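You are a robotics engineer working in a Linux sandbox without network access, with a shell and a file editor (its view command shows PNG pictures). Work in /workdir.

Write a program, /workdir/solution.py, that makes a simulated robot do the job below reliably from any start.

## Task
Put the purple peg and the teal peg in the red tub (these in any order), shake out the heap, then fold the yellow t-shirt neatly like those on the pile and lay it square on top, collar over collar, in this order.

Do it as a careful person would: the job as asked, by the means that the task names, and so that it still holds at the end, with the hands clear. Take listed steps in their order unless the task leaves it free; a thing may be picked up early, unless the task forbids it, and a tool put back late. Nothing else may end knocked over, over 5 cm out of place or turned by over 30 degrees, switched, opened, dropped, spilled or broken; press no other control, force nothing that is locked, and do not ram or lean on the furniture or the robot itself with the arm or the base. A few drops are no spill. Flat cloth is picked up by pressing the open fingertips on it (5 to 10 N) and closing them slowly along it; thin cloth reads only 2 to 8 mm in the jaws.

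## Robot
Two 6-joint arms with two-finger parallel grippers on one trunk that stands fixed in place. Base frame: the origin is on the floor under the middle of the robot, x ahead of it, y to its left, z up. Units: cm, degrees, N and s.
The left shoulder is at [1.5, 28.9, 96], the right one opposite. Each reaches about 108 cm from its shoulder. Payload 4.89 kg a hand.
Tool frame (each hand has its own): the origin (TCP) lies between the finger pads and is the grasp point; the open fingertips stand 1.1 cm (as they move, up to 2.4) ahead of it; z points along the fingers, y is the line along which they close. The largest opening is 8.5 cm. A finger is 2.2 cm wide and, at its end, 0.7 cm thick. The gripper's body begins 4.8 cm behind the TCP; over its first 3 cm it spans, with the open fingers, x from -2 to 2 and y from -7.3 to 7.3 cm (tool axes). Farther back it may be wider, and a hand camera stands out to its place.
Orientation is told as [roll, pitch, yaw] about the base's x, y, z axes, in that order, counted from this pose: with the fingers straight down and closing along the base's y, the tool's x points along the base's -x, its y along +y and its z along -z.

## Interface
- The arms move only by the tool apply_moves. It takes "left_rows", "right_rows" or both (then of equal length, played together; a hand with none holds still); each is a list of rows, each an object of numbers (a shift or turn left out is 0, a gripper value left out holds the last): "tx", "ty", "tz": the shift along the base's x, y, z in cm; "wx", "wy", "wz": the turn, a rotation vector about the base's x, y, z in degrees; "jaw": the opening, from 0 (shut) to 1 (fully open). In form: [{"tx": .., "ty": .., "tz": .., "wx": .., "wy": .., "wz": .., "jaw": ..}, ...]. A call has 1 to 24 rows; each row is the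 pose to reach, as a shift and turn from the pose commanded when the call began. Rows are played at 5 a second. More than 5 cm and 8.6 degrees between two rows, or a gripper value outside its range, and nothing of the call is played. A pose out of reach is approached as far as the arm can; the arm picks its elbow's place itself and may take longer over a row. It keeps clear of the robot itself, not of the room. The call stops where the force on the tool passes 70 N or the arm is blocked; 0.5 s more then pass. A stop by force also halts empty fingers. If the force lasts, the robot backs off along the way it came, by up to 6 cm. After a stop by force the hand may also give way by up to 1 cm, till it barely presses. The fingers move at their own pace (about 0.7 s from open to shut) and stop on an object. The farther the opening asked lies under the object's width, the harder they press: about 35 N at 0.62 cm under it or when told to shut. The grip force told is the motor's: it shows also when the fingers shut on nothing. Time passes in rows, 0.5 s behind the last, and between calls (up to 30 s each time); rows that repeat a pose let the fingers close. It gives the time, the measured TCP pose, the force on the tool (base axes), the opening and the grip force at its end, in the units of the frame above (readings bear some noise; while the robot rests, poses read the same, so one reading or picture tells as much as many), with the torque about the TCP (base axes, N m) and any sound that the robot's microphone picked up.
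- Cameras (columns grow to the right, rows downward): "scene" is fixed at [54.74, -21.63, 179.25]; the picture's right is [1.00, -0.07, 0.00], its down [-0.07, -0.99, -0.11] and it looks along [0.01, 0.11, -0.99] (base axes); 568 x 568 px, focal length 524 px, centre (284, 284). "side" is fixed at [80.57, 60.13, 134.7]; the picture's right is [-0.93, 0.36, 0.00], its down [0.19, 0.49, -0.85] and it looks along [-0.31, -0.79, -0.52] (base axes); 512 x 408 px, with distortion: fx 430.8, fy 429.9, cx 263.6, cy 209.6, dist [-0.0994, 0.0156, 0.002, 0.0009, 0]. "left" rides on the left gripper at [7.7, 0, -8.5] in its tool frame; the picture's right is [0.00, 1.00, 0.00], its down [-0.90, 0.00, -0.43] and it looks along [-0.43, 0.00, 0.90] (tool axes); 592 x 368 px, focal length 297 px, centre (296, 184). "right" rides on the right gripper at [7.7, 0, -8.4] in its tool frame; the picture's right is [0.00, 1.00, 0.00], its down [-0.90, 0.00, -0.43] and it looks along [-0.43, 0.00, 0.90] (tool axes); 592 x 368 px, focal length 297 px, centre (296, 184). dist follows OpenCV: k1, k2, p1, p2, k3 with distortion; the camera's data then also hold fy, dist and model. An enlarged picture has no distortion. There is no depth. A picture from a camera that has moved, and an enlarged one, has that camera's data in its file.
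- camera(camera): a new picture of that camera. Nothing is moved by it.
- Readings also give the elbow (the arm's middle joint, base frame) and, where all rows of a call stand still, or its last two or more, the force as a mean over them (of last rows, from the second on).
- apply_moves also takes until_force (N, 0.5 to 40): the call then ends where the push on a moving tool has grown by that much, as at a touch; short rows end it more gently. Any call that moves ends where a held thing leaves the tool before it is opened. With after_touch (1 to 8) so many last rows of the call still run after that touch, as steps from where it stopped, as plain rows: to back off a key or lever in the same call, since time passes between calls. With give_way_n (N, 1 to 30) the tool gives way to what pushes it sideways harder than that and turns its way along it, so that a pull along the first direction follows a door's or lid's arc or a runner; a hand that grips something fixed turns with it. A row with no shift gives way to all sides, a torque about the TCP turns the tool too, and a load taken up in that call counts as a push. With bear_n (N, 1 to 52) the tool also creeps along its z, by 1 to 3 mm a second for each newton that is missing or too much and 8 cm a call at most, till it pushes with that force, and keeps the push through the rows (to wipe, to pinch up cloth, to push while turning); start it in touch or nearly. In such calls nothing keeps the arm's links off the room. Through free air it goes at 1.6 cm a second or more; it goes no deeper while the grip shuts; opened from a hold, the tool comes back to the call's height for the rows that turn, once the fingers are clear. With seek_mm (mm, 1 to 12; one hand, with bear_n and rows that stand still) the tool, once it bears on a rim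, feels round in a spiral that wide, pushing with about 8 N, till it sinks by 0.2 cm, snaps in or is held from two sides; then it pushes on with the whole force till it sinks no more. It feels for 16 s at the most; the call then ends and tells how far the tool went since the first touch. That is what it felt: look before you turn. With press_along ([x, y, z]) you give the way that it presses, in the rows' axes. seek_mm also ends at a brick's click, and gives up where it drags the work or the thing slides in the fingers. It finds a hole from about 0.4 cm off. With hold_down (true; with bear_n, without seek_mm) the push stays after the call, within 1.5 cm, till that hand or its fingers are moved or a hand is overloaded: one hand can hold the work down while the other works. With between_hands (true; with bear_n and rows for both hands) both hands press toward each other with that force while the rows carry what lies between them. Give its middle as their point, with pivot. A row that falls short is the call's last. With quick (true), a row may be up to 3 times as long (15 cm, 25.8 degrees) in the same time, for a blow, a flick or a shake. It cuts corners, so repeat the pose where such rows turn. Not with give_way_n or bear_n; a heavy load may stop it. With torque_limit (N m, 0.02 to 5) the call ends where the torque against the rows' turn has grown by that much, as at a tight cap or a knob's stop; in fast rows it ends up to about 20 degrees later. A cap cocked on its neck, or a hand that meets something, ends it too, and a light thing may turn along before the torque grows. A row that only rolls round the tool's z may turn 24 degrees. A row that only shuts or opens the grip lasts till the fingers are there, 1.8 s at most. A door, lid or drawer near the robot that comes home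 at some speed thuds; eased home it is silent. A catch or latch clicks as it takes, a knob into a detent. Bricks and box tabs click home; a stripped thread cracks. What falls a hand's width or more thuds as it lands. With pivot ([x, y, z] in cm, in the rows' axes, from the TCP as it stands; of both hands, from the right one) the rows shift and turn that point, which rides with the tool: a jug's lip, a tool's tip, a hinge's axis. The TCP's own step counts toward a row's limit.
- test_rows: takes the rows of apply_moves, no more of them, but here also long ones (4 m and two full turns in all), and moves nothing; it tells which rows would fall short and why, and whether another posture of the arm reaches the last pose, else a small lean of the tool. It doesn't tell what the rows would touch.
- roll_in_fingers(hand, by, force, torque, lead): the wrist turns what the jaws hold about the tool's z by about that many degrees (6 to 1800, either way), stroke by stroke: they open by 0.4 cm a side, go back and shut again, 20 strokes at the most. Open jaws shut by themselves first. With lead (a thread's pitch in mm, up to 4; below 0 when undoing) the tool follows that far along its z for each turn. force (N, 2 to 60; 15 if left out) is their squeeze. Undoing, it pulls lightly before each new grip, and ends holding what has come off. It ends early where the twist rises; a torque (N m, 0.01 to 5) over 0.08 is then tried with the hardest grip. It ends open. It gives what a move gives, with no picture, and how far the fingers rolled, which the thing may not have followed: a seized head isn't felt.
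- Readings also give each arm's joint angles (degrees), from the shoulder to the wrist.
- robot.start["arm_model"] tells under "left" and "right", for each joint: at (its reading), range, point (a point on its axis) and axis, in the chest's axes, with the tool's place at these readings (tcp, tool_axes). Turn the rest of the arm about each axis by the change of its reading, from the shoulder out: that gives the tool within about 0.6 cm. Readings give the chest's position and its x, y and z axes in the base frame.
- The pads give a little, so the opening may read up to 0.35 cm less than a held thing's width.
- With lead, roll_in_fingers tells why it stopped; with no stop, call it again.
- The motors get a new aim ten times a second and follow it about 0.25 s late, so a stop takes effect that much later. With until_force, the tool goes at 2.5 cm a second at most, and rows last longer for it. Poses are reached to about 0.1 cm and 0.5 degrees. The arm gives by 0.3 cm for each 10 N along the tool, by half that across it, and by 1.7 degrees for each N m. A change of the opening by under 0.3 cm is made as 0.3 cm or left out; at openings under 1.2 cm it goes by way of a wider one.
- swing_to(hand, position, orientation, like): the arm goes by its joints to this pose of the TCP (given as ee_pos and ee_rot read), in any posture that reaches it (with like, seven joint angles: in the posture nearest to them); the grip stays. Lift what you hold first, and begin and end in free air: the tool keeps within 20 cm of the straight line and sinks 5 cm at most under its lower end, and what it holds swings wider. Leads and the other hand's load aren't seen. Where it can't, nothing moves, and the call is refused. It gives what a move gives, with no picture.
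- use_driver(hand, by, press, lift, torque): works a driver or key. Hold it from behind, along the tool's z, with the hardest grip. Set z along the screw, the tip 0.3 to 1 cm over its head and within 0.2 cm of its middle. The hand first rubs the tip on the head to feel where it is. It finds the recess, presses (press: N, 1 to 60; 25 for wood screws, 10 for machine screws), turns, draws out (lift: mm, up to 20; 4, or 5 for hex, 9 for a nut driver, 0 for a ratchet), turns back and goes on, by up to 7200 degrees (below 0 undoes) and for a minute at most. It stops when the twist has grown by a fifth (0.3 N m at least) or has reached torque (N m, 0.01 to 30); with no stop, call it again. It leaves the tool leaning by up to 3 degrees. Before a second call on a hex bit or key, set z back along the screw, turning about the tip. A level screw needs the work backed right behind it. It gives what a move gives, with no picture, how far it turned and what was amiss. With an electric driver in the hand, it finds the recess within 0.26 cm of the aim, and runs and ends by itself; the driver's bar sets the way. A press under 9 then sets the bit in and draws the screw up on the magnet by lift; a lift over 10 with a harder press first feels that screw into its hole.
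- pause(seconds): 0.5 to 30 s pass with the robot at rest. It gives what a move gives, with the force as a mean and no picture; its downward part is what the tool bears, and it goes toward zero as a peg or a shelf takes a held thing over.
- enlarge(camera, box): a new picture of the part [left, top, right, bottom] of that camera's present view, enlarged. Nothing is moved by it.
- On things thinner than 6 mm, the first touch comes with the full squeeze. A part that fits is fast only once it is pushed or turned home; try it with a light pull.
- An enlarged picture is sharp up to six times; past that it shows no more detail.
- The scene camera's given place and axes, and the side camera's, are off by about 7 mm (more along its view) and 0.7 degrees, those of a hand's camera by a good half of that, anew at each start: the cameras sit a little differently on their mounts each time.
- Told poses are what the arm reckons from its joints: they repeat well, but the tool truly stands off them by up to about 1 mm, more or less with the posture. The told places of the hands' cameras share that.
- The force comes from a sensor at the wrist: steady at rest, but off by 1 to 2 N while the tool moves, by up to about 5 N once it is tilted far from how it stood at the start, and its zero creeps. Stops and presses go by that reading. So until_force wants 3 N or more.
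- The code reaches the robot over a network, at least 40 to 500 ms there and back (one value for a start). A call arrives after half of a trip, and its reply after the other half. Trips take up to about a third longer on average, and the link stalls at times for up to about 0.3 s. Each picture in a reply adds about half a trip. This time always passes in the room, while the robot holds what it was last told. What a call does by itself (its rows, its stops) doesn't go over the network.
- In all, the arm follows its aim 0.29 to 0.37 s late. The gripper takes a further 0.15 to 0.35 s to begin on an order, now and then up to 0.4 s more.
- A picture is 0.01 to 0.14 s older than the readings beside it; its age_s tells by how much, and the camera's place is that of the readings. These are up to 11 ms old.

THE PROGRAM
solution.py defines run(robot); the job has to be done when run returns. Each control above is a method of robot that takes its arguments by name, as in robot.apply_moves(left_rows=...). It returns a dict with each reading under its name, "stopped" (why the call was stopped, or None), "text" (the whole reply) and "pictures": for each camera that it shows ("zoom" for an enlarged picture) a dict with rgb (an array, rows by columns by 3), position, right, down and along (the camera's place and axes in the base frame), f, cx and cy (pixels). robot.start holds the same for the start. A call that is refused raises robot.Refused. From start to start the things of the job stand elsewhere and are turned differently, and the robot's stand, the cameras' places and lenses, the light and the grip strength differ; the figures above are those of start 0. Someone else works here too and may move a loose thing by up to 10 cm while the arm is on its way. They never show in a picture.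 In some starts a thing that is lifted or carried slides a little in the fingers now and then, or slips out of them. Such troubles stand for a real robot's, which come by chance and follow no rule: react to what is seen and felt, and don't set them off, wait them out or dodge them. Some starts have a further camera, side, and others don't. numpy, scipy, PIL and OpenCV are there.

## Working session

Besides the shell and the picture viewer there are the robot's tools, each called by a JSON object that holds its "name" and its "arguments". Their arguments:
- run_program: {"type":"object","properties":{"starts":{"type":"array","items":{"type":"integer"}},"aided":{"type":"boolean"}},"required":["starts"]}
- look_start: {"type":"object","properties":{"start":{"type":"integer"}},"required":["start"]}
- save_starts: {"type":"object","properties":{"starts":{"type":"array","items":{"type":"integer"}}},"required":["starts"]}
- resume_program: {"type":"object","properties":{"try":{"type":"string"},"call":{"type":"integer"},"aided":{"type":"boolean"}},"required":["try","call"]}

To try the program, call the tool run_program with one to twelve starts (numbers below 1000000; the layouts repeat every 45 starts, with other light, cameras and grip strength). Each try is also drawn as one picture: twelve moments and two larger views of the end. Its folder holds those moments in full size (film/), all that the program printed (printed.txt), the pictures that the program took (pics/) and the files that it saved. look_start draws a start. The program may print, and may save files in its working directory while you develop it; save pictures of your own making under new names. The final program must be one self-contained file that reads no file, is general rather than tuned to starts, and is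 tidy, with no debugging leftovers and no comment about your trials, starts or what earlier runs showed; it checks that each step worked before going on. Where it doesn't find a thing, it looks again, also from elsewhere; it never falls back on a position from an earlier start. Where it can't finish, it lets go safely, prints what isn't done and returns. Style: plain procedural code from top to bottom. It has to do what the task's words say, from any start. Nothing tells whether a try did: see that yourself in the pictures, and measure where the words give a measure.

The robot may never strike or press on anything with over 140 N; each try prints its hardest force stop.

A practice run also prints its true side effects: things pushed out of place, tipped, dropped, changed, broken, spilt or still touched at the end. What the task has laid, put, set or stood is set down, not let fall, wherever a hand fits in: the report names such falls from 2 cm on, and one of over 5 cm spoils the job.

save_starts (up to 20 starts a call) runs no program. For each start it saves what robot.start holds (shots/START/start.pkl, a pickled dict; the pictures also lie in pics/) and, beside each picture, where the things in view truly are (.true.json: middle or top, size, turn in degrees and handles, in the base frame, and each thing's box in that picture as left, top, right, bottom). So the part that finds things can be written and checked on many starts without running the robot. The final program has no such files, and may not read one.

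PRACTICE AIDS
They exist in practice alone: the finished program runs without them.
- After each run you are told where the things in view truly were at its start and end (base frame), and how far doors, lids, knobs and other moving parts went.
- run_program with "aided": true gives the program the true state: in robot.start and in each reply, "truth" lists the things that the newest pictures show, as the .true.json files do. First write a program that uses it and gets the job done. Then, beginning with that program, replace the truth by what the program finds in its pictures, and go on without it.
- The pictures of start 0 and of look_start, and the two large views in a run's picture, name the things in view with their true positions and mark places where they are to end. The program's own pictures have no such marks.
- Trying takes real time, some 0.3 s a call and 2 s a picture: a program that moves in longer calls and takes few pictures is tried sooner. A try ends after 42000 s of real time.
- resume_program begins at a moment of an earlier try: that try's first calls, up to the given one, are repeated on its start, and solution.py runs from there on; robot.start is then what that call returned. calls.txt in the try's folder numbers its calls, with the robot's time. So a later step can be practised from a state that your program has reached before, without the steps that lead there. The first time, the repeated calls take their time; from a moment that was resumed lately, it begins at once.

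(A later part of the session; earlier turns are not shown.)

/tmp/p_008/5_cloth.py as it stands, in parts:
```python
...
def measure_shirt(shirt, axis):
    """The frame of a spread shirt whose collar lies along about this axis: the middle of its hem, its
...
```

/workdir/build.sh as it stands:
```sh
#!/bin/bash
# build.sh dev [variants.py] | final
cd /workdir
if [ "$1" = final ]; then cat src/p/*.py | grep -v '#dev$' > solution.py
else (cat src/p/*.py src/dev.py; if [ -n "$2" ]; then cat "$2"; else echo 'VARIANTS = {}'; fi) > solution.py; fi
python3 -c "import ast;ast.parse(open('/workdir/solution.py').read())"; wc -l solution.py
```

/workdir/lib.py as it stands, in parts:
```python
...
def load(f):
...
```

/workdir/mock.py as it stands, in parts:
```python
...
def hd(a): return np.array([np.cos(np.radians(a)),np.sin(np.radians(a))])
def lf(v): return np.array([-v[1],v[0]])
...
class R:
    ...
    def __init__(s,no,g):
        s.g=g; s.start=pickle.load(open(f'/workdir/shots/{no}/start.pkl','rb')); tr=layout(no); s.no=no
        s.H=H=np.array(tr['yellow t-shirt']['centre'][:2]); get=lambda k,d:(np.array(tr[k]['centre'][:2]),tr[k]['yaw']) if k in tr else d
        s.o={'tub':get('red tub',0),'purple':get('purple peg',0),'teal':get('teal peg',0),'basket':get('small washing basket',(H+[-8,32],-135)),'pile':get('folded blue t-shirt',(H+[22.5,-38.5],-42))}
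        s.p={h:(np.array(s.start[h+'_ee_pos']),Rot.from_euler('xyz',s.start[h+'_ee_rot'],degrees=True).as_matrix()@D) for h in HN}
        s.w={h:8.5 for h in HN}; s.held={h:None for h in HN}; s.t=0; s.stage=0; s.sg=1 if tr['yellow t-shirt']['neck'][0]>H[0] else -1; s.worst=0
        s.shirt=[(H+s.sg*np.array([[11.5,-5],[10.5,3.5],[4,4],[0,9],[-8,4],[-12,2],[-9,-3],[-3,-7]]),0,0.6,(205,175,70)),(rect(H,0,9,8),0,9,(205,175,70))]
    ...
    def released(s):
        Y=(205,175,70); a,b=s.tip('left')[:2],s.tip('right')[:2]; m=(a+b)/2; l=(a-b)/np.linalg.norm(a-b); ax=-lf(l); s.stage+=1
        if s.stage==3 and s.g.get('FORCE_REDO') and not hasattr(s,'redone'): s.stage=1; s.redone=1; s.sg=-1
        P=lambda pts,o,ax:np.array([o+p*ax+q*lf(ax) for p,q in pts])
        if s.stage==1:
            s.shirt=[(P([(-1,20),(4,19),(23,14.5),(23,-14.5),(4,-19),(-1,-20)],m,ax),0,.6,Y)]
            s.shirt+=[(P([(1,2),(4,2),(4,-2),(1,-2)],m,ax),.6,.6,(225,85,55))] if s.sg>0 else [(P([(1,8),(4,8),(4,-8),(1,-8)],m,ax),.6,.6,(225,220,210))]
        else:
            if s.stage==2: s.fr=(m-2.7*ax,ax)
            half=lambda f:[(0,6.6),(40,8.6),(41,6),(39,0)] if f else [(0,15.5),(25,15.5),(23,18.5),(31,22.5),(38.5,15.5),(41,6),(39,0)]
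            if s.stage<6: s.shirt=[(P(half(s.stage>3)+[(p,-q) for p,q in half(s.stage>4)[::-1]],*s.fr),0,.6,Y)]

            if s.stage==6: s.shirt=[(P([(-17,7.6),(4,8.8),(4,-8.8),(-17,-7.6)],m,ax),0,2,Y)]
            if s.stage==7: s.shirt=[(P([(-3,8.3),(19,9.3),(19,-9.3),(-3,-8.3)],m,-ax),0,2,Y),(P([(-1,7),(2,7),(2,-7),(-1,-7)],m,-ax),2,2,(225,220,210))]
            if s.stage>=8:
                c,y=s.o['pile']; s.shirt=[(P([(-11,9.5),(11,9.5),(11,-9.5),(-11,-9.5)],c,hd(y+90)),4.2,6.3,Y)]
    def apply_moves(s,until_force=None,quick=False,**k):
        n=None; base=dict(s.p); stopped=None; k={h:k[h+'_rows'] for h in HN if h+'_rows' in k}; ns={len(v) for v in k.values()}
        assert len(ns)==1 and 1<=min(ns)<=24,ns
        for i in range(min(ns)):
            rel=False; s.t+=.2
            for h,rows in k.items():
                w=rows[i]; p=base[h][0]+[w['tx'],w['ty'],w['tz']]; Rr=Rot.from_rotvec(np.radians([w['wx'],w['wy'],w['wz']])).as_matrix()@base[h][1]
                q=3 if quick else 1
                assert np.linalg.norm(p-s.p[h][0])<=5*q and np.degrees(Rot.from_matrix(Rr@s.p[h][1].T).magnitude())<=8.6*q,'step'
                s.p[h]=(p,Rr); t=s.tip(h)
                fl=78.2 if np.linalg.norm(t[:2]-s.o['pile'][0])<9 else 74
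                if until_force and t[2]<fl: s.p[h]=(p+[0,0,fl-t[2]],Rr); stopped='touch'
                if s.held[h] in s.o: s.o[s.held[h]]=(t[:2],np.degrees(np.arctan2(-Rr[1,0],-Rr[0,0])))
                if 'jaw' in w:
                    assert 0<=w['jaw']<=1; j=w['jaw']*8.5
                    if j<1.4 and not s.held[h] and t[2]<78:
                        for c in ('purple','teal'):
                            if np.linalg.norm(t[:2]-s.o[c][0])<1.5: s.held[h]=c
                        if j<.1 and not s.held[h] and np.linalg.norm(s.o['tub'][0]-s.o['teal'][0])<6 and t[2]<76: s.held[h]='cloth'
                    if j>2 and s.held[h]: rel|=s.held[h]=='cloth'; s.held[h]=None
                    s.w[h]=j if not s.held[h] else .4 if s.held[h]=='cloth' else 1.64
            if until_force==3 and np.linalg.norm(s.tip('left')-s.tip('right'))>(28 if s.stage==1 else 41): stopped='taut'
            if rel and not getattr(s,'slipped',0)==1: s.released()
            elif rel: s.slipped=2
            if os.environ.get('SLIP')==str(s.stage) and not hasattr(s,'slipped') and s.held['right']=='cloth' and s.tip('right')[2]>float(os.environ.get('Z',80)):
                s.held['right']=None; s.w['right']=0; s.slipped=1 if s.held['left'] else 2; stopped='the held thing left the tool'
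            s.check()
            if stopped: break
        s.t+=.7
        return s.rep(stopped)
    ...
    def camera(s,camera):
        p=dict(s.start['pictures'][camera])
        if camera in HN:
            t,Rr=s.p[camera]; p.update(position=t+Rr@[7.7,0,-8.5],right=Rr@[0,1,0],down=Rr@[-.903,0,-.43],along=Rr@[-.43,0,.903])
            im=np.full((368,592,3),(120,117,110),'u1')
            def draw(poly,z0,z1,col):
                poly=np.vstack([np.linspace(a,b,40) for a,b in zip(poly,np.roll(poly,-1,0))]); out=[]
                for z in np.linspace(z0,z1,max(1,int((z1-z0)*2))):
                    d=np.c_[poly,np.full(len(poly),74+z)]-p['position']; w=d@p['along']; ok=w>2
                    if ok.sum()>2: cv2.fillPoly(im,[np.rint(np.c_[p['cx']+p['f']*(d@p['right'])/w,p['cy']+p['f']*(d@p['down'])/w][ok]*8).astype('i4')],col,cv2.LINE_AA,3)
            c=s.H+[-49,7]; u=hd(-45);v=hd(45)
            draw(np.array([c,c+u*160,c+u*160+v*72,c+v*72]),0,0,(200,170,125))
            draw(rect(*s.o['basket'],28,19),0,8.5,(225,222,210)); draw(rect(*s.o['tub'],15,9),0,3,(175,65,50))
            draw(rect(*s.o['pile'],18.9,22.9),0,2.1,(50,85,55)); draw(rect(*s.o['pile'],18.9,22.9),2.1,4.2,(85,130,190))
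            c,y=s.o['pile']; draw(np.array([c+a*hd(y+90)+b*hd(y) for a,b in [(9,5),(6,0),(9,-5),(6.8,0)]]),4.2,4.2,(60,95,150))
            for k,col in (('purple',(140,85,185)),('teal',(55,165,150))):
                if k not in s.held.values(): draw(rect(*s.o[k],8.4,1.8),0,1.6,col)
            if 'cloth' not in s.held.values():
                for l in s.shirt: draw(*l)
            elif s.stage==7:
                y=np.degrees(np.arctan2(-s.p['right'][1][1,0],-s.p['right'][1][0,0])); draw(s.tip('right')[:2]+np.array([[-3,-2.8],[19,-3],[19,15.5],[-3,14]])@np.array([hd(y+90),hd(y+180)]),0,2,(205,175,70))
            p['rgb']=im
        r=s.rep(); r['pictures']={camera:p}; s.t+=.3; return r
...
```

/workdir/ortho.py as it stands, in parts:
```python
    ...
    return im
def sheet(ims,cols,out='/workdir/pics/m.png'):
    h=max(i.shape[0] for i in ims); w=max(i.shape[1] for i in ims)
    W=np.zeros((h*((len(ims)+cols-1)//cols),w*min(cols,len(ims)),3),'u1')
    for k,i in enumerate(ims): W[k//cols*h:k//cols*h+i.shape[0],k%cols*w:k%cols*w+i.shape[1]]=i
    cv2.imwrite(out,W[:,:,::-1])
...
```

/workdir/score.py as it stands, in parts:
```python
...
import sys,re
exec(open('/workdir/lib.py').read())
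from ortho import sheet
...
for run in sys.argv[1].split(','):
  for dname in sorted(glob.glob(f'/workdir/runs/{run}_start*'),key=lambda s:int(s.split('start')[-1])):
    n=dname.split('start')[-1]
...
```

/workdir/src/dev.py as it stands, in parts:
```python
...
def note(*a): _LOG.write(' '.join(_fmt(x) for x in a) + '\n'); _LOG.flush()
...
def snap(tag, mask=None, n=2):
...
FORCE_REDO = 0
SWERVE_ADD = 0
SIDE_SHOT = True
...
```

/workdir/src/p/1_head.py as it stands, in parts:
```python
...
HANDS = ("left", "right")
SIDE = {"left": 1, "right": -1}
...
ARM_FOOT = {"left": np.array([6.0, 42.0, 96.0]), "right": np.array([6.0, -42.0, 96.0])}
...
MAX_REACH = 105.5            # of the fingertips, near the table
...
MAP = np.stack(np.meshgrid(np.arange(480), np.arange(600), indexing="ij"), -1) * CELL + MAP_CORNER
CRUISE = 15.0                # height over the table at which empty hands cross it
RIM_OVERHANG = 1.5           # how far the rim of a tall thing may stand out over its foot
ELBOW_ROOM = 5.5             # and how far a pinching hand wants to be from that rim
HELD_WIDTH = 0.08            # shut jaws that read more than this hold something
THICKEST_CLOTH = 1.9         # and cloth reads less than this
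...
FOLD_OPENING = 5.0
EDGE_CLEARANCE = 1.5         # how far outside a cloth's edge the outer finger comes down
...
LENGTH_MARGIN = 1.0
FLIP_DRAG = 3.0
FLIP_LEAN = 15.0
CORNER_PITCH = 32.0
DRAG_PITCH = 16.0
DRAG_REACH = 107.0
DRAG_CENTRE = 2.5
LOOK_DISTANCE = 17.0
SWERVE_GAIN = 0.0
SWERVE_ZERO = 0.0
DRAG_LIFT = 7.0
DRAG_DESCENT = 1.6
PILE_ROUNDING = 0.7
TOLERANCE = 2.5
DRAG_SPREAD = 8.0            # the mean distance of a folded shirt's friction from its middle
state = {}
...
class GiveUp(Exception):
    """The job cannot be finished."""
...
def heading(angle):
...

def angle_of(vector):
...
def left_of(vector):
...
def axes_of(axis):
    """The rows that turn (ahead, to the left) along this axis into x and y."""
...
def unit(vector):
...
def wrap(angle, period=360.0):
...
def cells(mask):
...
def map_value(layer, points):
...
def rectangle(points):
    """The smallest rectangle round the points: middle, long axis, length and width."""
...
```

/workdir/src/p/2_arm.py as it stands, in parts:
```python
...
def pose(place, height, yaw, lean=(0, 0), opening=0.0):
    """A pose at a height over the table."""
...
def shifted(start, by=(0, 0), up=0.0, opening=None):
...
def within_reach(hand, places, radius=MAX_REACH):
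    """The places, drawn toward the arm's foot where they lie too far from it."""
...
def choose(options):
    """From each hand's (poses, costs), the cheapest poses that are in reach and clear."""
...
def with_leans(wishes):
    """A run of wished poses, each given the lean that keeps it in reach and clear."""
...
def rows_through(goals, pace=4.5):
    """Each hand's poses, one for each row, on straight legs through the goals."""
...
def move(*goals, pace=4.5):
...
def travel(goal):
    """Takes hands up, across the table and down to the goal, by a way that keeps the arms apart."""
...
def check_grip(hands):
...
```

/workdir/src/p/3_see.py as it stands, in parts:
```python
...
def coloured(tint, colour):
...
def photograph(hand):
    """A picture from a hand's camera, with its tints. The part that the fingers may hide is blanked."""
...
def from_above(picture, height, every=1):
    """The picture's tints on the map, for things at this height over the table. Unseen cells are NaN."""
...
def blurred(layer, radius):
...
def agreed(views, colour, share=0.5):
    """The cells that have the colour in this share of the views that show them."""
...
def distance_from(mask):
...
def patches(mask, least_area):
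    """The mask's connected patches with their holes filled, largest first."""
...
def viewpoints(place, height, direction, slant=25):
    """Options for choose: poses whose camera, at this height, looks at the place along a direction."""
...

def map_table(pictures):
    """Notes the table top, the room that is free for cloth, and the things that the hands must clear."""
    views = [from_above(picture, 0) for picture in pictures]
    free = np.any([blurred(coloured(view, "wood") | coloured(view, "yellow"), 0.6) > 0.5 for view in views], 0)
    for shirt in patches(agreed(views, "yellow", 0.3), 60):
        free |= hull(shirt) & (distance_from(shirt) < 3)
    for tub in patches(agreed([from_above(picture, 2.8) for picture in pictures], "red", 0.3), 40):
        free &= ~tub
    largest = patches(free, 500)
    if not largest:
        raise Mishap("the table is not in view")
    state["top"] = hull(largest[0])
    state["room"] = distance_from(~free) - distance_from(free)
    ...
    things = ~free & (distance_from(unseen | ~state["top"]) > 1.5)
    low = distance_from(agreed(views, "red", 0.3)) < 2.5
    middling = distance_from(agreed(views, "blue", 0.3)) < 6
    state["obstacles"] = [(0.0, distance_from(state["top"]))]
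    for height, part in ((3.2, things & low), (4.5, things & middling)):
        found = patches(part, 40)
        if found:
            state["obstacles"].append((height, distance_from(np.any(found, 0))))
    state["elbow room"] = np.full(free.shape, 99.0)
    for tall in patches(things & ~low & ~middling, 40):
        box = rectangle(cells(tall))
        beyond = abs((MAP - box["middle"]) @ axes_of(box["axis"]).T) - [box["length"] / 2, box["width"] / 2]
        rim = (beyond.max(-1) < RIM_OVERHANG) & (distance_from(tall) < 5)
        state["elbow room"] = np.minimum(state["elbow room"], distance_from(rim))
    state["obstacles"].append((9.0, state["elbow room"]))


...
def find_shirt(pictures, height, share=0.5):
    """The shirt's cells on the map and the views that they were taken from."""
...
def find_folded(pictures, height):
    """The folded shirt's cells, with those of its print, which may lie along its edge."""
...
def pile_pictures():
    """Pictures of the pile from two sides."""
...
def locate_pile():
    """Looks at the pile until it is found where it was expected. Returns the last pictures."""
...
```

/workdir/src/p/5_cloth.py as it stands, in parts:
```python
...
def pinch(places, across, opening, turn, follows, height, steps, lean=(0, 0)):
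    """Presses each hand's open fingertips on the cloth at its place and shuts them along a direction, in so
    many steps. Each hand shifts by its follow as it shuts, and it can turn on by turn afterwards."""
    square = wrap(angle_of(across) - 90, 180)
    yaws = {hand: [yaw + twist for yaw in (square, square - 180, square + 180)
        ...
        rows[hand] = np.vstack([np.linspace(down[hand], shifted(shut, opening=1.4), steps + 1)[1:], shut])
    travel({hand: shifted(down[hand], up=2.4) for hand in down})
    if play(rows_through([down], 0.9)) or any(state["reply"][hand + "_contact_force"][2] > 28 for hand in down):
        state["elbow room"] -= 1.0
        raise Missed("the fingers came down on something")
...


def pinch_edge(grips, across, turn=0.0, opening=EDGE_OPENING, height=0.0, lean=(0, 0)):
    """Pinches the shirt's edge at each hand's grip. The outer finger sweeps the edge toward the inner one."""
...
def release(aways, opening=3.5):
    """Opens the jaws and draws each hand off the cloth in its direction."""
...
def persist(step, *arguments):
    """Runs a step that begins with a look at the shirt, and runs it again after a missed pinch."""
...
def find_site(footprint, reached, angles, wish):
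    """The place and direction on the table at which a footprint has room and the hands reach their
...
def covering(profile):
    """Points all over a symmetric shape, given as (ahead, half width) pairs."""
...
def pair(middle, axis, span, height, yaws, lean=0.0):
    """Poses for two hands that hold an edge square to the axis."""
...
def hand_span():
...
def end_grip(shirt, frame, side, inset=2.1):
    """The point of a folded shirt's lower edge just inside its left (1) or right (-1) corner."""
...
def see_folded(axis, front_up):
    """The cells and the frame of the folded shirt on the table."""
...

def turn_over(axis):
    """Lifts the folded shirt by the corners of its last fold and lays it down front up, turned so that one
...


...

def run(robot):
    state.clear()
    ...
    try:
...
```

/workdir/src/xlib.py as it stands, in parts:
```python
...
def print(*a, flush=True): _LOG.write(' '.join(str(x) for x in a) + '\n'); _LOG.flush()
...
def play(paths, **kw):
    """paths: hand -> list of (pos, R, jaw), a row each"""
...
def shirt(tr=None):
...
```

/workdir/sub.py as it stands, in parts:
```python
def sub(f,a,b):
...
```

```bash
cd /workdir; cat > /tmp/ed1.py <<'EOF'
import sys; sys.path.insert(0,'/workdir')
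from sub import sub
sub('3_see.py','''    state["elbow room"] = np.full(free.shape, 99.0)
    for tall in patches(things & ~low & ~middling, 40):
        box = rectangle(cells(tall))
        beyond = abs((MAP - box["middle"]) @ axes_of(box["axis"]).T) - [box["length"] / 2, box["width"] / 2]
        rim = (beyond.max(-1) < RIM_OVERHANG) & (distance_from(tall) < 5)
        state["elbow room"] = np.minimum(state["elbow room"], distance_from(rim))
    state["obstacles"].append((9.0, state["elbow room"]))
''','''    state["elbow room"] = np.full(free.shape, 99.0)
    solid = ~seen_free([from_above(picture, RIM_HEIGHT) for picture in pictures], 0.4)
    for tall in patches(things & ~low & ~middling, 40):
        if distance_from(~state["top"])[tall].max() > 8:
            for rim in [tall] + patches(solid & (distance_from(tall) < 6), 40):
                state["elbow room"] = np.minimum(state["elbow room"], distance_from(rim) - RIM_MARGIN)
    state["obstacles"].append((RIM_HEIGHT + 0.5, state["elbow room"]))
''')
sub('3_see.py','''    free = np.any([blurred(coloured(view, "wood") | coloured(view, "yellow"), 0.6) > 0.5 for view in views], 0)
''','''    free = seen_free(views, 0.6)
''')
sub('3_see.py','''def map_table(pictures):''','''def seen_free(views, blur):
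    """The cells at which any view shows the bare table or the shirt."""
    return np.any([blurred(coloured(view, "wood") | coloured(view, "yellow"), blur) > 0.5 for view in views], 0)


def map_table(pictures):''')
sub('1_head.py','''RIM_OVERHANG = 1.5           # how far the rim of a tall thing may stand out over its foot
ELBOW_ROOM = 5.5             # and how far a pinching hand wants to be from that rim
''','''RIM_HEIGHT = 8.5             # of the tall things on the table
RIM_MARGIN = 1.0             # how far a rim may stand out beyond where it is seen
ELBOW_ROOM = 5.5             # how far a pinching hand wants to be from a rim
''')
EOF
python3 /tmp/ed1.py; ./build.sh dev
cat > /tmp/rim2.py <<'EOF'
import re,glob,sys,pickle,numpy as np
exec(open('/workdir/lib.py').read())
from ortho import sheet
ims=[]
for run in sys.argv[1].split(','):
 for dn in sorted(glob.glob(f'/workdir/runs/{run}_start*')):
  h=sorted(glob.glob(dn+'/*_heap.pkl'))
  if not h: continue
  d,ps=load(dn+'/01_survey.pkl'); d2,p2=load(h[0]); b=(d2['truth'] or {}).get('small washing basket')
  if not b: continue
  map_table(ps+p2); new=state['elbow room']
  c,ax=np.array(b['centre'][:2]),heading(b['yaw'])
  q=abs((MAP-c)@axes_of(ax).T)-[11.5,7]; true=np.linalg.norm(np.maximum(q,0),axis=-1)-2.5
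  ring=(true>3)&(true<5)&state['top']&((MAP-c)@heading(-70)>3)
  print(dn[-9:],b['centre'][:2],b['yaw'],'new %+.1f %+.1f %+.1f'%tuple(np.percentile((new-true)[ring],(0,50,100))),'n',len(patches(new<=0,10)))
  im=np.full(new.shape+(3,),255,'u1'); im[~state['top']]=200; im[state['room']<0,0]=100; im[new<=0,1]=120; im[abs(true)<0.15]=0
  im=np.rot90(im[60:430,40:560]).copy(); cv2.putText(im,dn[-3:],(3,12),0,.45,(200,0,200)); ims.append(cv2.resize(im,None,fx=.5,fy=.5,interpolation=cv2.INTER_AREA))
sheet(ims,9)
EOF
python3 /tmp/rim2.py 014,015,016
```

```text
1396 solution.py
_start180 [70.2, 26.7] -132.0 new -4.5 -1.1 -1.0 n 1
_start183 [73.9, 23.7] -135.0 new -4.9 -1.8 -0.7 n 1
_start184 [65.1, 21.1] -134.0 new -4.8 -1.5 -1.0 n 1
_start185 [73.1, 24.4] -114.0 new -3.8 -2.0 -0.9 n 1
_start188 [70.2, 24.9] -137.0 new -5.6 -1.0 -0.7 n 2
_start189 [66.4, 27.8] -137.0 new -4.8 -1.3 -0.5 n 2
_start190 [77.0, 36.1] -147.0 new -5.9 -1.3 -0.9 n 1
_start192 [74.1, 24.9] -134.0 new -3.9 -1.3 -1.0 n 1
_start193 [68.9, 33.2] -134.0 new -4.5 -1.6 -0.9 n 1
_start195 [63.4, 20.3] -136.0 new -5.3 -1.2 -0.9 n 1
_start198 [70.1, 28.2] -117.0 new -4.0 -1.3 -0.4 n 1
_start199 [66.7, 26.2] -124.0 new -3.8 -1.1 -0.8 n 1
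5_start21 [72.5, 30.5] -141.0 new -3.6 -0.7 -0.5 n 1
5_start22 [70.6, 26.6] -133.0 new -4.2 -1.5 -0.5 n 1
_start229 [65.1, 21.1] -134.0 new -4.2 -1.1 -0.4 n 2
5_start23 [66.2, 20.4] -133.0 new -4.6 -1.5 -1.0 n 2
_start230 [73.1, 24.4] -114.0 new -4.2 -1.7 -0.7 n 1
_start233 [70.2, 24.9] -137.0 new -5.3 -1.2 -1.0 n 1
_start238 [68.9, 33.2] -134.0 new -4.5 -1.7 -0.9 n 1
_start239 [72.7, 33.4] -148.0 new -4.7 +0.0 +0.2 n 1
5_start24 [72.4, 26.4] -125.0 new -2.5 -1.6 -0.4 n 1
5_start25 [75.4, 37.7] -140.0 new -5.0 -1.3 -0.8 n 1
_start270 [70.2, 26.7] -132.0 new -4.2 -0.9 -0.7 n 1
_start274 [65.1, 21.1] -134.0 new -4.5 -1.0 -0.8 n 1
```

View /workdir/pics/m.png

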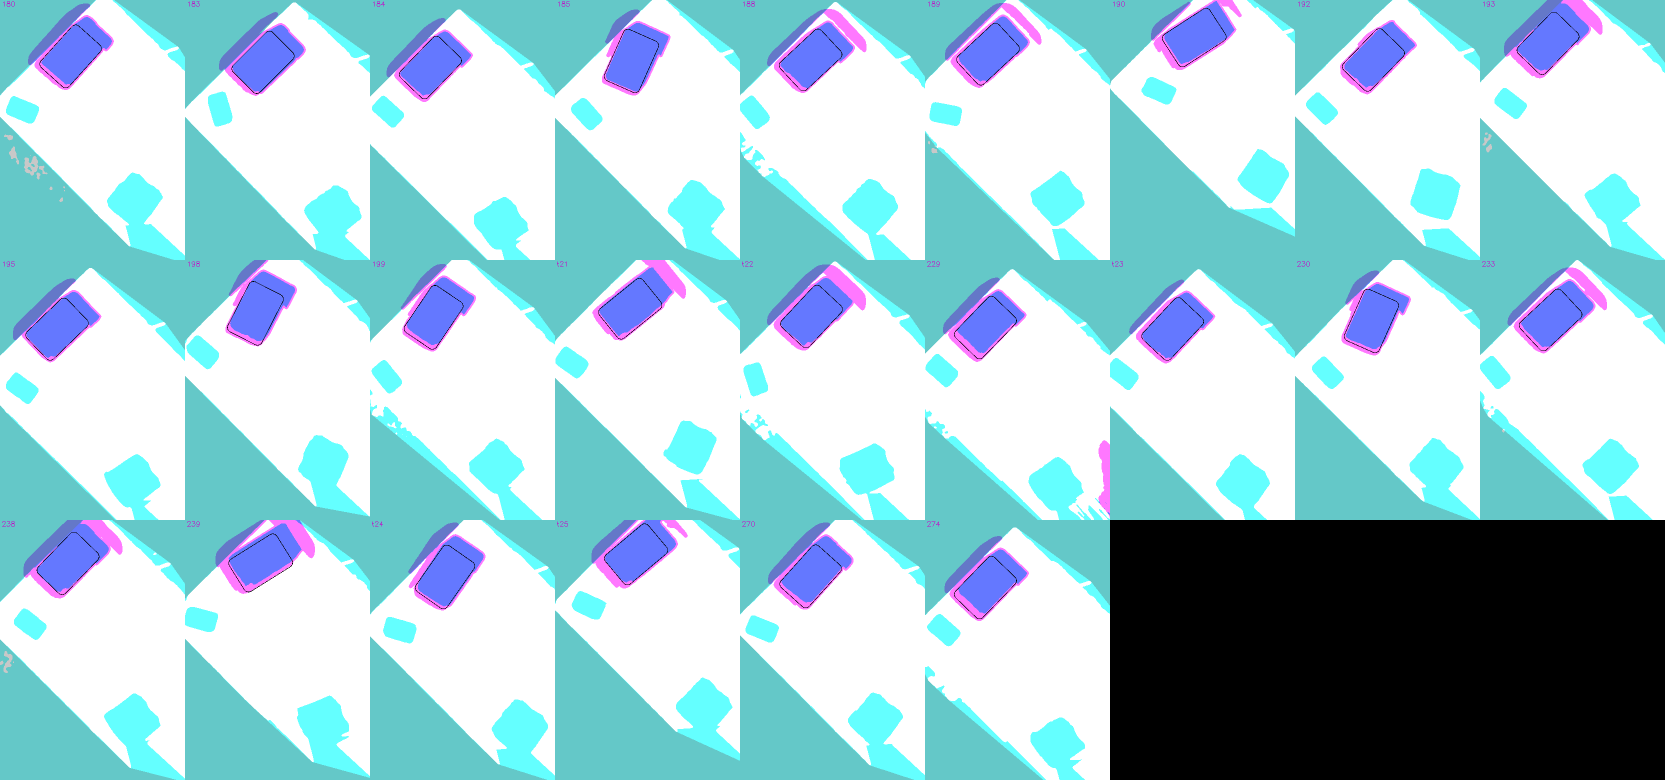

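```bash
cd /workdir; cat > /tmp/ed2.py <<'EOF'
import sys; sys.path.insert(0,'/workdir')
from sub import sub
sub('1_head.py','RIM_MARGIN = 1.0 ','RIM_MARGIN = 0.5 ')
sub('5_cloth.py','''    travel({hand: shifted(down[hand], up=2.4) for hand in down})
    if play(rows_through([down], 0.9)) or any(state["reply"][hand + "_contact_force"][2] > 28 for hand in down):
''','''    near_rim = map_value(state["elbow room"], list(places.values())).min() < ELBOW_ROOM
    travel({hand: shifted(down[hand], up=7.0 if near_rim else 2.4) for hand in down})
    if play(rows_through([down], 0.9), until_force=28):
''')
p='/workdir/src/p/5_cloth.py'; s=open(p).read()
a=s.index('def turn_over(axis):'); b=s.index('def run(robot):')
s=s[:a]+'''def lay_for_drag(axis, front_up):
    """Lifts the folded shirt by the corners of its last fold and lays it down front up, turned so that the
    right one of these corners points toward the pile. Returns the new direction of the collar."""
    shirt, folded = see_folded(axis, front_up)
    axis, length, sense = folded["axis"], folded["length"], 1 if front_up else -1
    edge, facing = find_site(covering([(-2, 10), (length + LAY_DRAG, 10)]),
                             [("left", (3, 6.5 * sense), 91), ("right", (3, -6.5 * sense), 88),
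                              ("right", (length - 4, -6.5 * sense), 88 + 9 * front_up)],
                             AGAIN_ANGLES if front_up else [125, 130, 135, 140, 145], state["pile"]["middle"] + [-18, 34])
    turn = wrap(angle_of(sense * facing) - angle_of(axis))
    pinch_edge({hand: end_grip(shirt, folded, SIDE[hand]) for hand in HANDS}, axis, turn, FOLD_OPENING, 0.15)
    start, span = (state["left"][:2] + state["right"][:2]) / 2, hand_span() + 0.3
    yaws = {hand: state[hand][3] for hand in HANDS}
    wishes = [pair(start + ahead * axis, axis, span, height, yaws) for ahead, height in ((1, 7), (4, 17), (4, length + 4))]
    across = edge + (length + LAY_DRAG + 1) * facing - start - 4 * axis
    wishes += [pair(start + 4 * axis + share * across, heading(angle_of(axis) + share * turn), span, length + 4,
                    {hand: yaws[hand] + share * turn for hand in HANDS}, sense * share * LAY_LEAN) for share in (0.33, 0.67, 1)]
    wishes += [pair(edge + ahead * facing, sense * facing, span, height, {hand: yaws[hand] + turn for hand in HANDS}, sense * LAY_LEAN)
               for ahead, height in ((length / 2 + LAY_DRAG + 1, length / 2 + 2.5), (LAY_DRAG + 4, 4), (3, 1.6))]
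    goals = with_leans(wishes)
    note("flip", turn, goals[5], goals[-1])  #dev
    move(*goals[:6], pace=3.0)
    check_grip(HANDS)
    move(*goals[6:], pace=2.2)
    check_grip(HANDS)
    release(dict.fromkeys(HANDS, -2.5 * facing), 3.5)
    state["shirt"] = edge + length / 2 * facing
    return facing


def held_corner(grip, folded):
    """Where a grip on the last fold ends up after the pinch, as (ahead, to the left) of the shirt's middle."""
    return axes_of(folded["axis"]) @ (grip - folded["middle"]) + [FOLD_OPENING - EDGE_CLEARANCE - 0.3, 0]


def drag_path(corner, axis, goal, new_axis):
    """A way for the right hand, which holds this corner, along which the trailing shirt swings from one axis
    to the other. Returns its places, how far the shirt has turned at each, and the way that it pulls at last."""
    start, lever = state["right"][:2], corner - [DRAG_CENTRE, 0]
    first, last = [unit(lever) @ axes_of(each) for each in (axis, new_axis)]
    trail = (lever @ lever + DRAG_SPREAD ** 2) / np.linalg.norm(lever)
    ends = start - trail * first, goal - trail * last
    pulls = np.linalg.norm(goal - start) * np.linspace(0.1, 0.8, 12)
    share = np.linspace(0, 1, 49)[:, None]
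    paths = []
    for out in pulls:
        for into in pulls:
            second, third = ends[0] + out * first, ends[1] - into * last
            near = (1 - share) ** 2 * ends[0] + 2 * share * (1 - share) * second + share ** 2 * third
            far = (1 - share) ** 2 * second + 2 * share * (1 - share) * third + share ** 2 * ends[1]
            paths.append(within_reach("right", near + share * (far - near) + trail * unit(far - near), DRAG_REACH))
    paths = np.array(paths)
    headings = np.tile(first, paths.shape[:2] + (1,))
    for step in range(1, len(share)):
        headings[:, step] = unit(paths[:, step] - paths[:, step - 1] + trail * headings[:, step - 1])
    slant = np.degrees(np.arccos(np.clip((unit(np.diff(paths, axis=1)) * headings[:, 1:]).sum(-1), -1, 1)))
    miss = np.degrees(np.linalg.norm(headings[:, -1] - last, axis=1))
    reach = np.linalg.norm(paths - ARM_FOOT["right"][:2], axis=-1).max(1)
    best = (miss ** 2 / 4 + (slant.max(1) / 15) ** 2 + slant[:, -8:].mean(1) / 10 + np.maximum(reach - 100, 0) / 5).argmin()
    note("path miss", miss[best], "slant", slant[best].max(), slant[best, -1], "reach", reach[best])  #dev
    return paths[best, ::2], wrap(angle_of(headings[best, ::2].T) - angle_of(first)), last


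def drag(places, turns, yaw, lean, goal, floor):
    """Draws the pinched corner through the places: high enough to clear the pile's edge, and down to the goal
    on a floor of this height. The hand's yaw and lean turn with the shirt."""
    pile, wishes = state["pile"], []
    for place, turn in zip(places, turns):
        outside = (abs(axes_of(pile["axis"]) @ (place - pile["middle"])) - [pile["length"] / 2, pile["width"] / 2]).max()
        height = min(np.interp(outside, (6, 9 + DRAG_LIFT), (pile["height"] + DRAG_LIFT, 5)),
                     floor + 1.6 + DRAG_DESCENT * np.linalg.norm(goal - place))
        wishes.append({"right": pose(place, height, yaw + turn, lean @ axes_of(heading(turn)))})
    move(*with_leans(wishes), pace=3.0)
    check_grip(["right"])


def trailing_error(expected, axis):
    """By how many degrees, about the right hand, the middle of the shirt's collar half lies off its expected place."""
    travel(choose({"left": viewpoints(expected, 42, -55)}))
    points = cells(find_shirt([photograph("left")], 1.0)[0])
    seen = points[points @ axis > np.percentile(points @ axis, 99.5) - 11].mean(0)
    return wrap(angle_of(seen - state["right"][:2]) - angle_of(expected - state["right"][:2]))


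def draw_onto_pile(axis):
    """Pinches the right corner of the last fold and draws the shirt by it up onto the pile. The hand pinches
    with a lean, so that righting it raises the other corner too. Near the end the left hand looks how the
    shirt trails, and the rest of the way is bent to set it straight."""
    shirt, folded = see_folded(axis, front_up=True)
    axis, pile = folded["axis"], state["pile"]
    for inset in np.arange(2.3, 5.5, 0.5):
        grip = end_grip(shirt, folded, -1, inset)
        corner = held_corner(grip, folded)
        goal = pile["middle"] + (corner - [OVERSHOOT, 0]) @ axes_of(pile["axis"])
        if np.linalg.norm(goal - ARM_FOOT["right"][:2]) < MAX_REACH:
            break
    note("inset", inset)  #dev
    turn = wrap(angle_of(pile["axis"]) - angle_of(axis))
    pinch_edge({"right": grip}, axis, turn, FOLD_OPENING, 0.15, -CORNER_PITCH * left_of(axis))
    yaw, lean = state["right"][3], (12, -DRAG_PITCH) @ axes_of(axis)
    places, turns, last = drag_path(corner, axis, goal, pile["axis"])
    to_go = np.linalg.norm(places - goal, axis=1)
    stop = max(abs(to_go - LOOK_DISTANCE).argmin(), 2)
    note("drag", corner, goal, "held", state["right"], "stop", places[stop], turns[stop], turns[-1], to_go[stop])  #dev
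    drag(places[:stop + 1], turns, yaw, lean, goal, pile["height"])

    collar_half = (folded["middle"] + (folded["length"] / 2 - 5.5) * axis - places[0]) @ axes_of(heading(turns[stop]))
    error = trailing_error(places[stop] + collar_half, heading(angle_of(axis) + turns[stop]))
    swerve = np.clip((HEADING_AIM - error - turns[-1] + turn) / TURN_PER_SWERVE, -3, 5.5)
    note("DRAG", state["right"], "error", error, "miss", turns[-1] - turn, "swerve", swerve); snap("drag", n=1)  #dev
    bend = np.interp(to_go / to_go[stop], (0, 0.35, 0.7, 1), (0, 1, 1, 0))[:, None] * swerve * left_of(-last)
    drag(within_reach("right", places + bend, DRAG_REACH)[stop + 1:], turns[stop + 1:], yaw, lean, goal, pile["height"])
    note("END", state["right"])  #dev
    release({"right": 2.0 * last}, 4.0)


def see_stack():
    """The laid shirt's cells, and by how many cm its worst edge lies off the pile's."""
    pile, pictures = state["pile"], pile_pictures()
    shirt = find_folded(pictures, pile["height"] + 1.2)
    below = agreed([from_above(picture, pile["height"] - 1.0) for picture in pictures], "blue", 0.6)
    laid, showing = [(cells(mask) - pile["middle"]) @ axes_of(pile["axis"]).T
                     for mask in (shirt, np.any([shirt] + patches(below & (distance_from(shirt) < 10), 10), 0))]
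    edges = abs(np.percentile(laid, (0.2, 99.8), axis=0))
    beyond = edges - [pile["length"] / 2, pile["width"] / 2] - PILE_ROUNDING
    short = abs(np.percentile(showing, (0.2, 99.8), axis=0)) - edges + PILE_ROUNDING
    note("laid", measure_shirt(shirt, pile["axis"]), "beyond", beyond.ravel(), "short", short.ravel()); snap("laid", shirt)  #dev
    return shirt, max(abs(beyond).max(), short.max())


def draw_off_pile():
    """Pinches the left corner of the laid shirt's last fold and draws the shirt back onto the table.
    Returns the new direction of the collar."""
    pile, shirt = state["pile"], state["laid"]
    laid = measure_shirt(shirt, pile["axis"])
    edge, axis = find_site(covering([(-2, 11), (laid["length"] + 1, 11)]), [("left", (2, 7), 85), ("right", (2, 7), 90)],
                           OFF_ANGLES, pile["middle"] + [-33, 38])
    grip = end_grip(shirt, laid, 1, 2.3)
    corner = held_corner(grip, laid)
    pinch_edge({"right": grip}, laid["axis"], wrap(angle_of(axis) - angle_of(laid["axis"])), FOLD_OPENING, pile["height"] + 0.5)
    state["shirt"] = edge + laid["length"] / 2 * axis
    goal = state["shirt"] + corner @ axes_of(axis)
    places, turns, last = drag_path(corner, laid["axis"], goal, axis)
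    note("off", corner, goal, state["right"], places[::4].ravel(), turns[-1])  #dev
    drag(places, turns, state["right"][3], 12 * laid["axis"], goal, 0.0)
    release({"right": 2.0 * last}, 4.0)
    return heading(angle_of(laid["axis"]) + turns[-1])


def stack_shirt(axis):
    """Lays the folded shirt on the pile. If it does not lie square, it is taken off and laid again."""
    for attempt in range(3):
        axis = persist(lay_for_drag, axis, attempt > 0)
        locate_pile()
        persist(draw_onto_pile, axis)
        state["laid"], misfit = see_stack()
        if attempt < FORCE_AGAIN: misfit = 9  #dev
        if misfit <= TOLERANCE:
            return
        if attempt < MAX_AGAIN:
            axis = persist(draw_off_pile)
        else: break  #dev
    raise GiveUp("an edge of the shirt lies %.1f cm off the pile's" % misfit)


'''+s[b:]
open(p,'w').write(s)
sub('1_head.py','''FLIP_DRAG = 3.0
FLIP_LEAN = 15.0
''','''LAY_DRAG = 3.0
LAY_LEAN = 15.0
''')
sub('1_head.py','''SWERVE_GAIN = 0.0
SWERVE_ZERO = 0.0
DRAG_LIFT = 7.0
''','''HEADING_AIM = 0.0
TURN_PER_SWERVE = 4.1
OVERSHOOT = 1.6
AGAIN_ANGLES = [76, 72, 68]
OFF_ANGLES = [-25, -20, -15, -30, -35]
MAX_AGAIN = 1
DRAG_LIFT = 8.5
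''')
d=open('/workdir/src/dev.py').read(); d=d[:d.index('SWERVE_ADD = 0')]+'FORCE_AGAIN = 0\n'; open('/workdir/src/dev.py','w').write(d)
m=open('/workdir/mock.py').read()
m=m.replace('''            if s.stage>=8:
                c,y=s.o['pile']; s.shirt=[(P([(-11,9.5),(11,9.5),(11,-9.5),(-11,-9.5)],c,hd(y+90)),4.2,6.3,Y)]
''','''            if s.stage in(8,11):
                c,y=s.o['pile']; s.shirt=[(P([(-11,9.5),(11,9.5),(11,-9.5),(-11,-9.5)],c,hd(y+90)),4.2,6.3,Y)]
            W=(225,220,210)
            if s.stage==9:
                y=np.degrees(np.arctan2(-s.p['right'][1][1,0],-s.p['right'][1][0,0])); ax=hd((y+90+90)%180-90); m=b-7*lf(ax)
            if s.stage in(9,10): s.shirt=[(P([(-3,8.3),(19,9.3),(19,-9.3),(-3,-8.3)],m,ax),0,2,Y),(P([(-1,7),(2,7),(2,-7),(-1,-7)],m,ax),2,2,W)]
''')
m=m.replace("and t[2]<76: s.held[h]='cloth'","and t[2]<(80 if s.stage==8 else 76): s.held[h]='cloth'").replace("not s.held[h] and t[2]<78:","not s.held[h] and t[2]<80:")
m=m.replace("elif s.stage==7:","elif s.stage in(7,10):").replace("if until_force and t[2]<fl:","if until_force and until_force<20 and t[2]<fl:")
open('/workdir/mock.py','w').write(m)
EOF
python3 /tmp/ed2.py; ./build.sh dev; V="{'FORCE_AGAIN':1}" ./mockall.sh; for n in 0 3 11 14; do grep -v '^  \.' /tmp/mk/x_start$n/log.txt | tail -22 | cut -c1-250; echo; done
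```

```text
1427 solution.py
start 0 sim 316 cpu 10.4 stage 11 {}
start 1 sim 319 cpu 11.4 stage 11 {}
start 2 sim 319 cpu 10.0 stage 11 {}
start 3 sim 319 cpu 9.3 stage 11 {('pinch', 1): [0.0, 1.3, 0.0]}
start 4 sim 327 cpu 10.1 stage 11 {}
start 5 sim 314 cpu 10.2 stage 11 {('pinch', 3): [0.0, 1.9, 0.0]}
start 6 sim 315 cpu 12.0 stage 11 {}
start 7 sim 312 cpu 8.6 stage 11 {}
start 8 sim 320 cpu 9.5 stage 11 {}
start 9 sim 323 cpu 8.9 stage 11 {}
start 10 sim 321 cpu 10.6 stage 11 {}
start 11 sim 320 cpu 11.8 stage 11 {}
start 12 sim 319 cpu 11.4 stage 11 {}
start 13 sim 318 cpu 10.5 stage 11 {}
start 14 sim 317 cpu 8.7 stage 11 {}
start 15 sim 328 cpu 10.6 stage 11 {('feel', 0): [0.0, 0.0, 1.2]}
start 16 sim 326 cpu 11.4 stage 11 {}
start 17 sim 319 cpu 9.1 stage 11 {}
start 18 sim 321 cpu 9.3 stage 11 {}
start 19 sim 321 cpu 9.7 stage 11 {}
inset 2.3
path miss 1.13 slant 35.71 24.5 reach 102.6
drag [-8.3 -6.7] [100.7 -55.8] held [83.8 -9.1 74.7 34.8 26.3 18.3  0. ] stop [107.3 -40.3] -43.02 -70.71 16.81
DRAG [107.3 -40.3  86.6  -8.2  27.6   9.6   0. ] error -6.585 miss 1.13 swerve 1.33
END [100.7 -55.8  79.7 -35.9  20.    0.3   0. ]
laid {origin:[ 94.4 -53.1] axis:<53.0> width:20.18 length:23.25 middle:[101.4 -43.8] sides:[10.13 10.15] area:469.9} beyond [-1.  -0.4 -0.9 -0.5] short [0.7 0.7 0.7 0.7]
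site 0.01536 [68. -6.] -25
  TIGHT pinch<pinch_edge overlap 0 strain [0 0.8008] [ 52.   36.  112.    0.    0.    0.    8.5] [ 89.4 -47.5  75.    3.   59.9   3.1   5. ]
path miss 0.3146 slant 58.92 20.58 reach 84.53
off [-8.3  7.8] [74.3 -0.3] [ 90.4 -46.1  79.6   3.   59.9   3.1   0. ] [ 90.4 -46.1  84.  -36.8  82.7 -26.6  82.1 -18.7  80.5 -11.6  78.   -5.2  74.3  -0.3] -77.69
bundle {origin:[72.5 -4.5] axis:<2.4> width:19.44 length:24.14 middle:[84.5 -4. ] sides:[10.69 11.7] area:433.9}
site 0.1868 [ 80. -13.] 76
flip 73.62 {left:[ 79.7  16.1 102.1 -14.    3.6   9.6   0. ] right:[ 93.9  12.5 102.1 166.   28.6  29.6   0. ]} {left:[ 73.6  -8.3  75.6 -14.    8.6   4.6   0. ] right:[ 87.8 -11.9  75.6 166.    3.6  14.6   0. ]}
collar detail 0.0163 0
pile {origin:[ 94.2 -53.3] axis:<53.0> width:19.68 length:23.69 middle:[101.3 -43.8] sides:[9.872 9.894] area:467.7 height:4.114}
bundle {origin:[ 80.  -13.4] axis:<75.9> width:18.7 length:22.92 middle:[82.8 -2.3] sides:[9.805 9.783] area:430.3}
inset 2.3
path miss 0.6714 slant 32.35 23.81 reach 101.5
drag [-8.3 -6.8] [100.8 -55.8] held [ 87.8 -12.6  74.7 -14.1  31.   -7.8   0. ] stop [107.2 -38.8] 6.26 -22.26 18.12
DRAG [107.2 -38.8  86.6  -7.9  27.5   9.7   0. ] error -6.976 miss 0.6714 swerve 1.538
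END [100.8 -55.8  79.7 -36.4  20.    0.2   0. ]
laid {origin:[ 94.4 -53.1] axis:<53.0> width:20.18 length:23.25 middle:[101.4 -43.8] sides:[10.13 10.15] area:469.9} beyond [-1.  -0.4 -0.9 -0.5] short [0.7 0.7 0.7 0.7]

inset 2.3
path miss 9.797 slant 51.13 41.47 reach 107
drag [-8.3 -6.7] [104.5 -60.9] held [ 87.8 -11.1  74.7  34.8  26.3  18.3   0. ] stop [112.9 -46.3] -46.5 -78.95 16.84
DRAG [112.9 -46.3  86.4 -11.7  48.1   8.5   0. ] error -11.83 miss 9.809 swerve 0.4929
END [104.5 -60.9  79.5 -44.2  24.8  -2.5   0. ]
laid {origin:[ 99.2 -56.6] axis:<36.0> width:20.65 length:23.7 middle:[108.8 -49.7] sides:[10.38 10.39] area:488.9} beyond [-1.  -0.2 -0.8 -0.5] short [0.7 0.7 0.7 0.7]
site 0.1327 [ 73. -10.] -25
  TIGHT pinch<pinch_edge overlap 0 strain [0 0.9] [ 52.   36.  112.    0.    0.    0.    8.5] [ 95.9 -49.7  74.8 -14.   42.7 -10.7   5. ]
path miss 0.2706 slant 44.06 23.86 reach 91.55
off [-8.7  8. ] [79.3 -4.1] [ 97.3 -48.7  79.2 -14.   42.7 -10.7   0. ] [ 97.3 -48.7  91.1 -40.2  88.6 -31.   87.2 -22.8  85.6 -15.4  83.2  -8.9  79.3  -4.1] -60.68
bundle {origin:[77.4 -8.2] axis:<1.2> width:19.71 length:24.31 middle:[89.5 -7.9] sides:[11.02 11.66] area:433.6}
site 0.3373 [ 83. -19.] 76
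flip 74.79 {left:[ 82.8  10.2 102.3 -14.    8.6   9.6   0. ] right:[ 96.9   6.7 102.3 166.   28.6  29.6   0. ]} {left:[ 76.7 -14.3  75.6 -14.    8.6   4.6   0. ] right:[ 90.8 -17.8  75.6 166.    3.6  19.6   0. ]}
collar detail 0.0151 0
pile {origin:[ 98.9 -56.7] axis:<36.0> width:19.89 length:24.08 middle:[108.6 -49.6] sides:[9.982 9.979] area:479.2 height:3.904}
bundle {origin:[ 83.  -19.4] axis:<75.8> width:18.64 length:22.92 middle:[85.8 -8.3] sides:[9.813 9.833] area:429.3}
inset 2.3
path miss 8.788 slant 57.11 47.49 reach 107
drag [-8.2 -6.7] [104.6 -60.9] held [ 90.7 -18.5  74.7 -14.2  31.   -7.8   0. ] stop [112.9 -47.1] 1.17 -31.02 16.09
DRAG [112.9 -47.1  86.4 -13.   48.3   8.1   0. ] error -12.36 miss 8.796 swerve 0.8692
END [104.6 -60.9  79.5 -45.2  24.8  -2.9   0. ]
laid {origin:[ 99.2 -56.6] axis:<36.0> width:20.65 length:23.7 middle:[108.8 -49.7] sides:[10.38 10.39] area:488.9} beyond [-1.  -0.2 -0.8 -0.5] short [0.7 0.7 0.7 0.7]

inset 2.3
path miss 16.25 slant 64.98 58.72 reach 107
drag [-8.3 -6.7] [106.2 -42.8] held [90.8  3.9 74.7 34.8 26.3 18.3  0. ] stop [112.  -27.7] -40.09 -72.54 16.23
DRAG [112.  -27.7  86.4  -5.2  47.   10.5   0. ] error -10.54 miss 16.31 swerve -1.407
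END [106.2 -42.8  79.5 -37.7  30.   -0.3   0. ]
laid {origin:[100.9 -38.7] axis:<36.0> width:20.8 length:23.8 middle:[110.5 -31.7] sides:[10.43 10.46] area:494.3} beyond [-1.   0.  -0.8 -0.5] short [0.7 0.7 0.7 0.7]
site 0.1168 [75.  5.] -25
  TIGHT pinch<pinch_edge overlap 0 strain [0 0.9] [ 52.   36.  112.    0.    0.    0.    8.5] [ 97.5 -31.7  74.7 -14.   38.8  -9.7   5. ]
path miss 0.3311 slant 42.68 15.52 reach 93.61
off [-8.7  8.1] [81.3 11. ] [ 98.9 -30.7  79.1 -14.   38.8  -9.7   0. ] [ 98.9 -30.7  92.9 -23.   90.  -14.5  88.3  -6.8  86.6   0.2  84.5   6.3  81.3  11. ] -60.66
bundle {origin:[79.4  6.8] axis:<2.0> width:19.42 length:24.19 middle:[91.5  7.2] sides:[10.79 11.66] area:433.4}
site 0.7425 [78. -9.] 76
flip 73.98 {left:[ 77.8  20.1 102.2 -14.    3.6   9.6   0. ] right:[ 91.9  16.6 102.2 166.   33.6  24.6   0. ]} {left:[ 71.7  -4.3  75.6 -14.    3.6   4.6   0. ] right:[ 85.8  -7.8  75.6 166.    3.6  14.6   0. ]}
collar detail 0.0153 0
pile {origin:[100.5 -38.7] axis:<36.0> width:19.83 length:24.19 middle:[110.3 -31.6] sides:[9.963 9.962] area:480.4 height:3.85}
bundle {origin:[78.  -9.4] axis:<76.0> width:18.69 length:22.92 middle:[80.8  1.7] sides:[9.792 9.793] area:430.1}
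inset 2.3
path miss 16.14 slant 79.3 73.96 reach 107
drag [-8.3 -6.8] [106.3 -42.9] held [ 85.8  -8.6  74.7 -14.   31.   -7.8   0. ] stop [112.  -27.7] 11.24 -23.75 16.2
DRAG [112.  -27.7  86.4  -2.8  46.6  11.2   0. ] error -10.4 miss 16.19 swerve -1.414
END [106.3 -42.9  79.5 -37.8  30.   -0.3   0. ]
laid {origin:[100.9 -38.7] axis:<36.0> width:20.81 length:23.79 middle:[110.5 -31.7] sides:[10.46 10.46] area:494.5} beyond [-1.   0.  -0.8 -0.5] short [0.7 0.7 0.7 0.7]

inset 2.3
path miss 3.322 slant 54.82 52.5 reach 107
drag [-8.3 -6.7] [ 96.5 -54. ] held [86.8 -3.1 74.7 34.8 26.3 18.3  0. ] stop [111.7 -46.9] -53.84 -98.56 16.72
DRAG [111.7 -46.9  86.6 -19.1  39.    1.1   0. ] error -8.3 miss 3.322 swerve 1.214
END [ 96.5 -54.   79.7 -63.8  17.8  -9.1   0. ]
laid {origin:[ 92.4 -48.6] axis:<23.1> width:20.25 length:23.26 middle:[103.1 -44. ] sides:[10.17 10.19] area:472.1} beyond [-1.1 -0.3 -1.  -0.5] short [0.7 0.7 0.7 0.7]
site 0.002177 [70. -6.] -25
  TIGHT pinch<pinch_edge overlap 0 strain [0 1.1] [ 52.   36.  112.    0.    0.    0.    8.5] [ 90.7 -41.2  74.5 -26.9  25.  -12.7   5. ]
path miss 0.2089 slant 38.12 14.3 reach 86.34
off [-8.4  7.8] [76.2 -0.3] [ 92.3 -40.6  79.1 -26.9  25.  -12.7   0. ] [ 92.3 -40.6  87.6 -33.1  85.4 -25.3  84.1 -18.1  82.5 -11.5  80.   -5.5  76.2  -0.3] -47.89
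bundle {origin:[74.1 -4.7] axis:<2.7> width:19.38 length:24.44 middle:[86.3 -4.1] sides:[10.77 11.5] area:434.1}
site 0.2426 [ 80. -13.] 76
flip 73.32 {left:[ 79.8  16.4 102.4 -14.    3.6   9.6   0. ] right:[ 93.9  12.8 102.4 166.   33.6  24.6   0. ]} {left:[ 73.7  -8.3  75.6 -14.    8.6   4.6   0. ] right:[ 87.8 -11.8  75.6 166.    3.6  14.6   0. ]}
collar detail 0.0173 0
pile {origin:[ 92.1 -48.6] axis:<23.1> width:19.61 length:23.8 middle:[103. -44.] sides:[9.852 9.853] area:468.2 height:4.078}
bundle {origin:[ 80.  -13.4] axis:<75.9> width:18.7 length:22.92 middle:[82.8 -2.3] sides:[9.808 9.838] area:430.2}
inset 2.3
path miss 2.899 slant 60.13 54.84 reach 107
drag [-8.3 -6.8] [ 96.6 -54. ] held [ 87.8 -12.6  74.7 -14.1  31.   -7.8   0. ] stop [112.8 -47.2] -0.4068 -49.95 17.53
DRAG [112.8 -47.2  86.6 -14.5  43.5   2.6   0. ] error -9.436 miss 2.9 swerve 1.594
END [ 96.6 -54.   79.7 -64.   17.8  -9.1   0. ]
laid {origin:[ 92.4 -48.6] axis:<23.1> width:20.25 length:23.26 middle:[103.1 -44. ] sides:[10.17 10.2] area:471.9} beyond [-1.1 -0.3 -0.9 -0.5] short [0.7 0.7 0.7 0.7]
```

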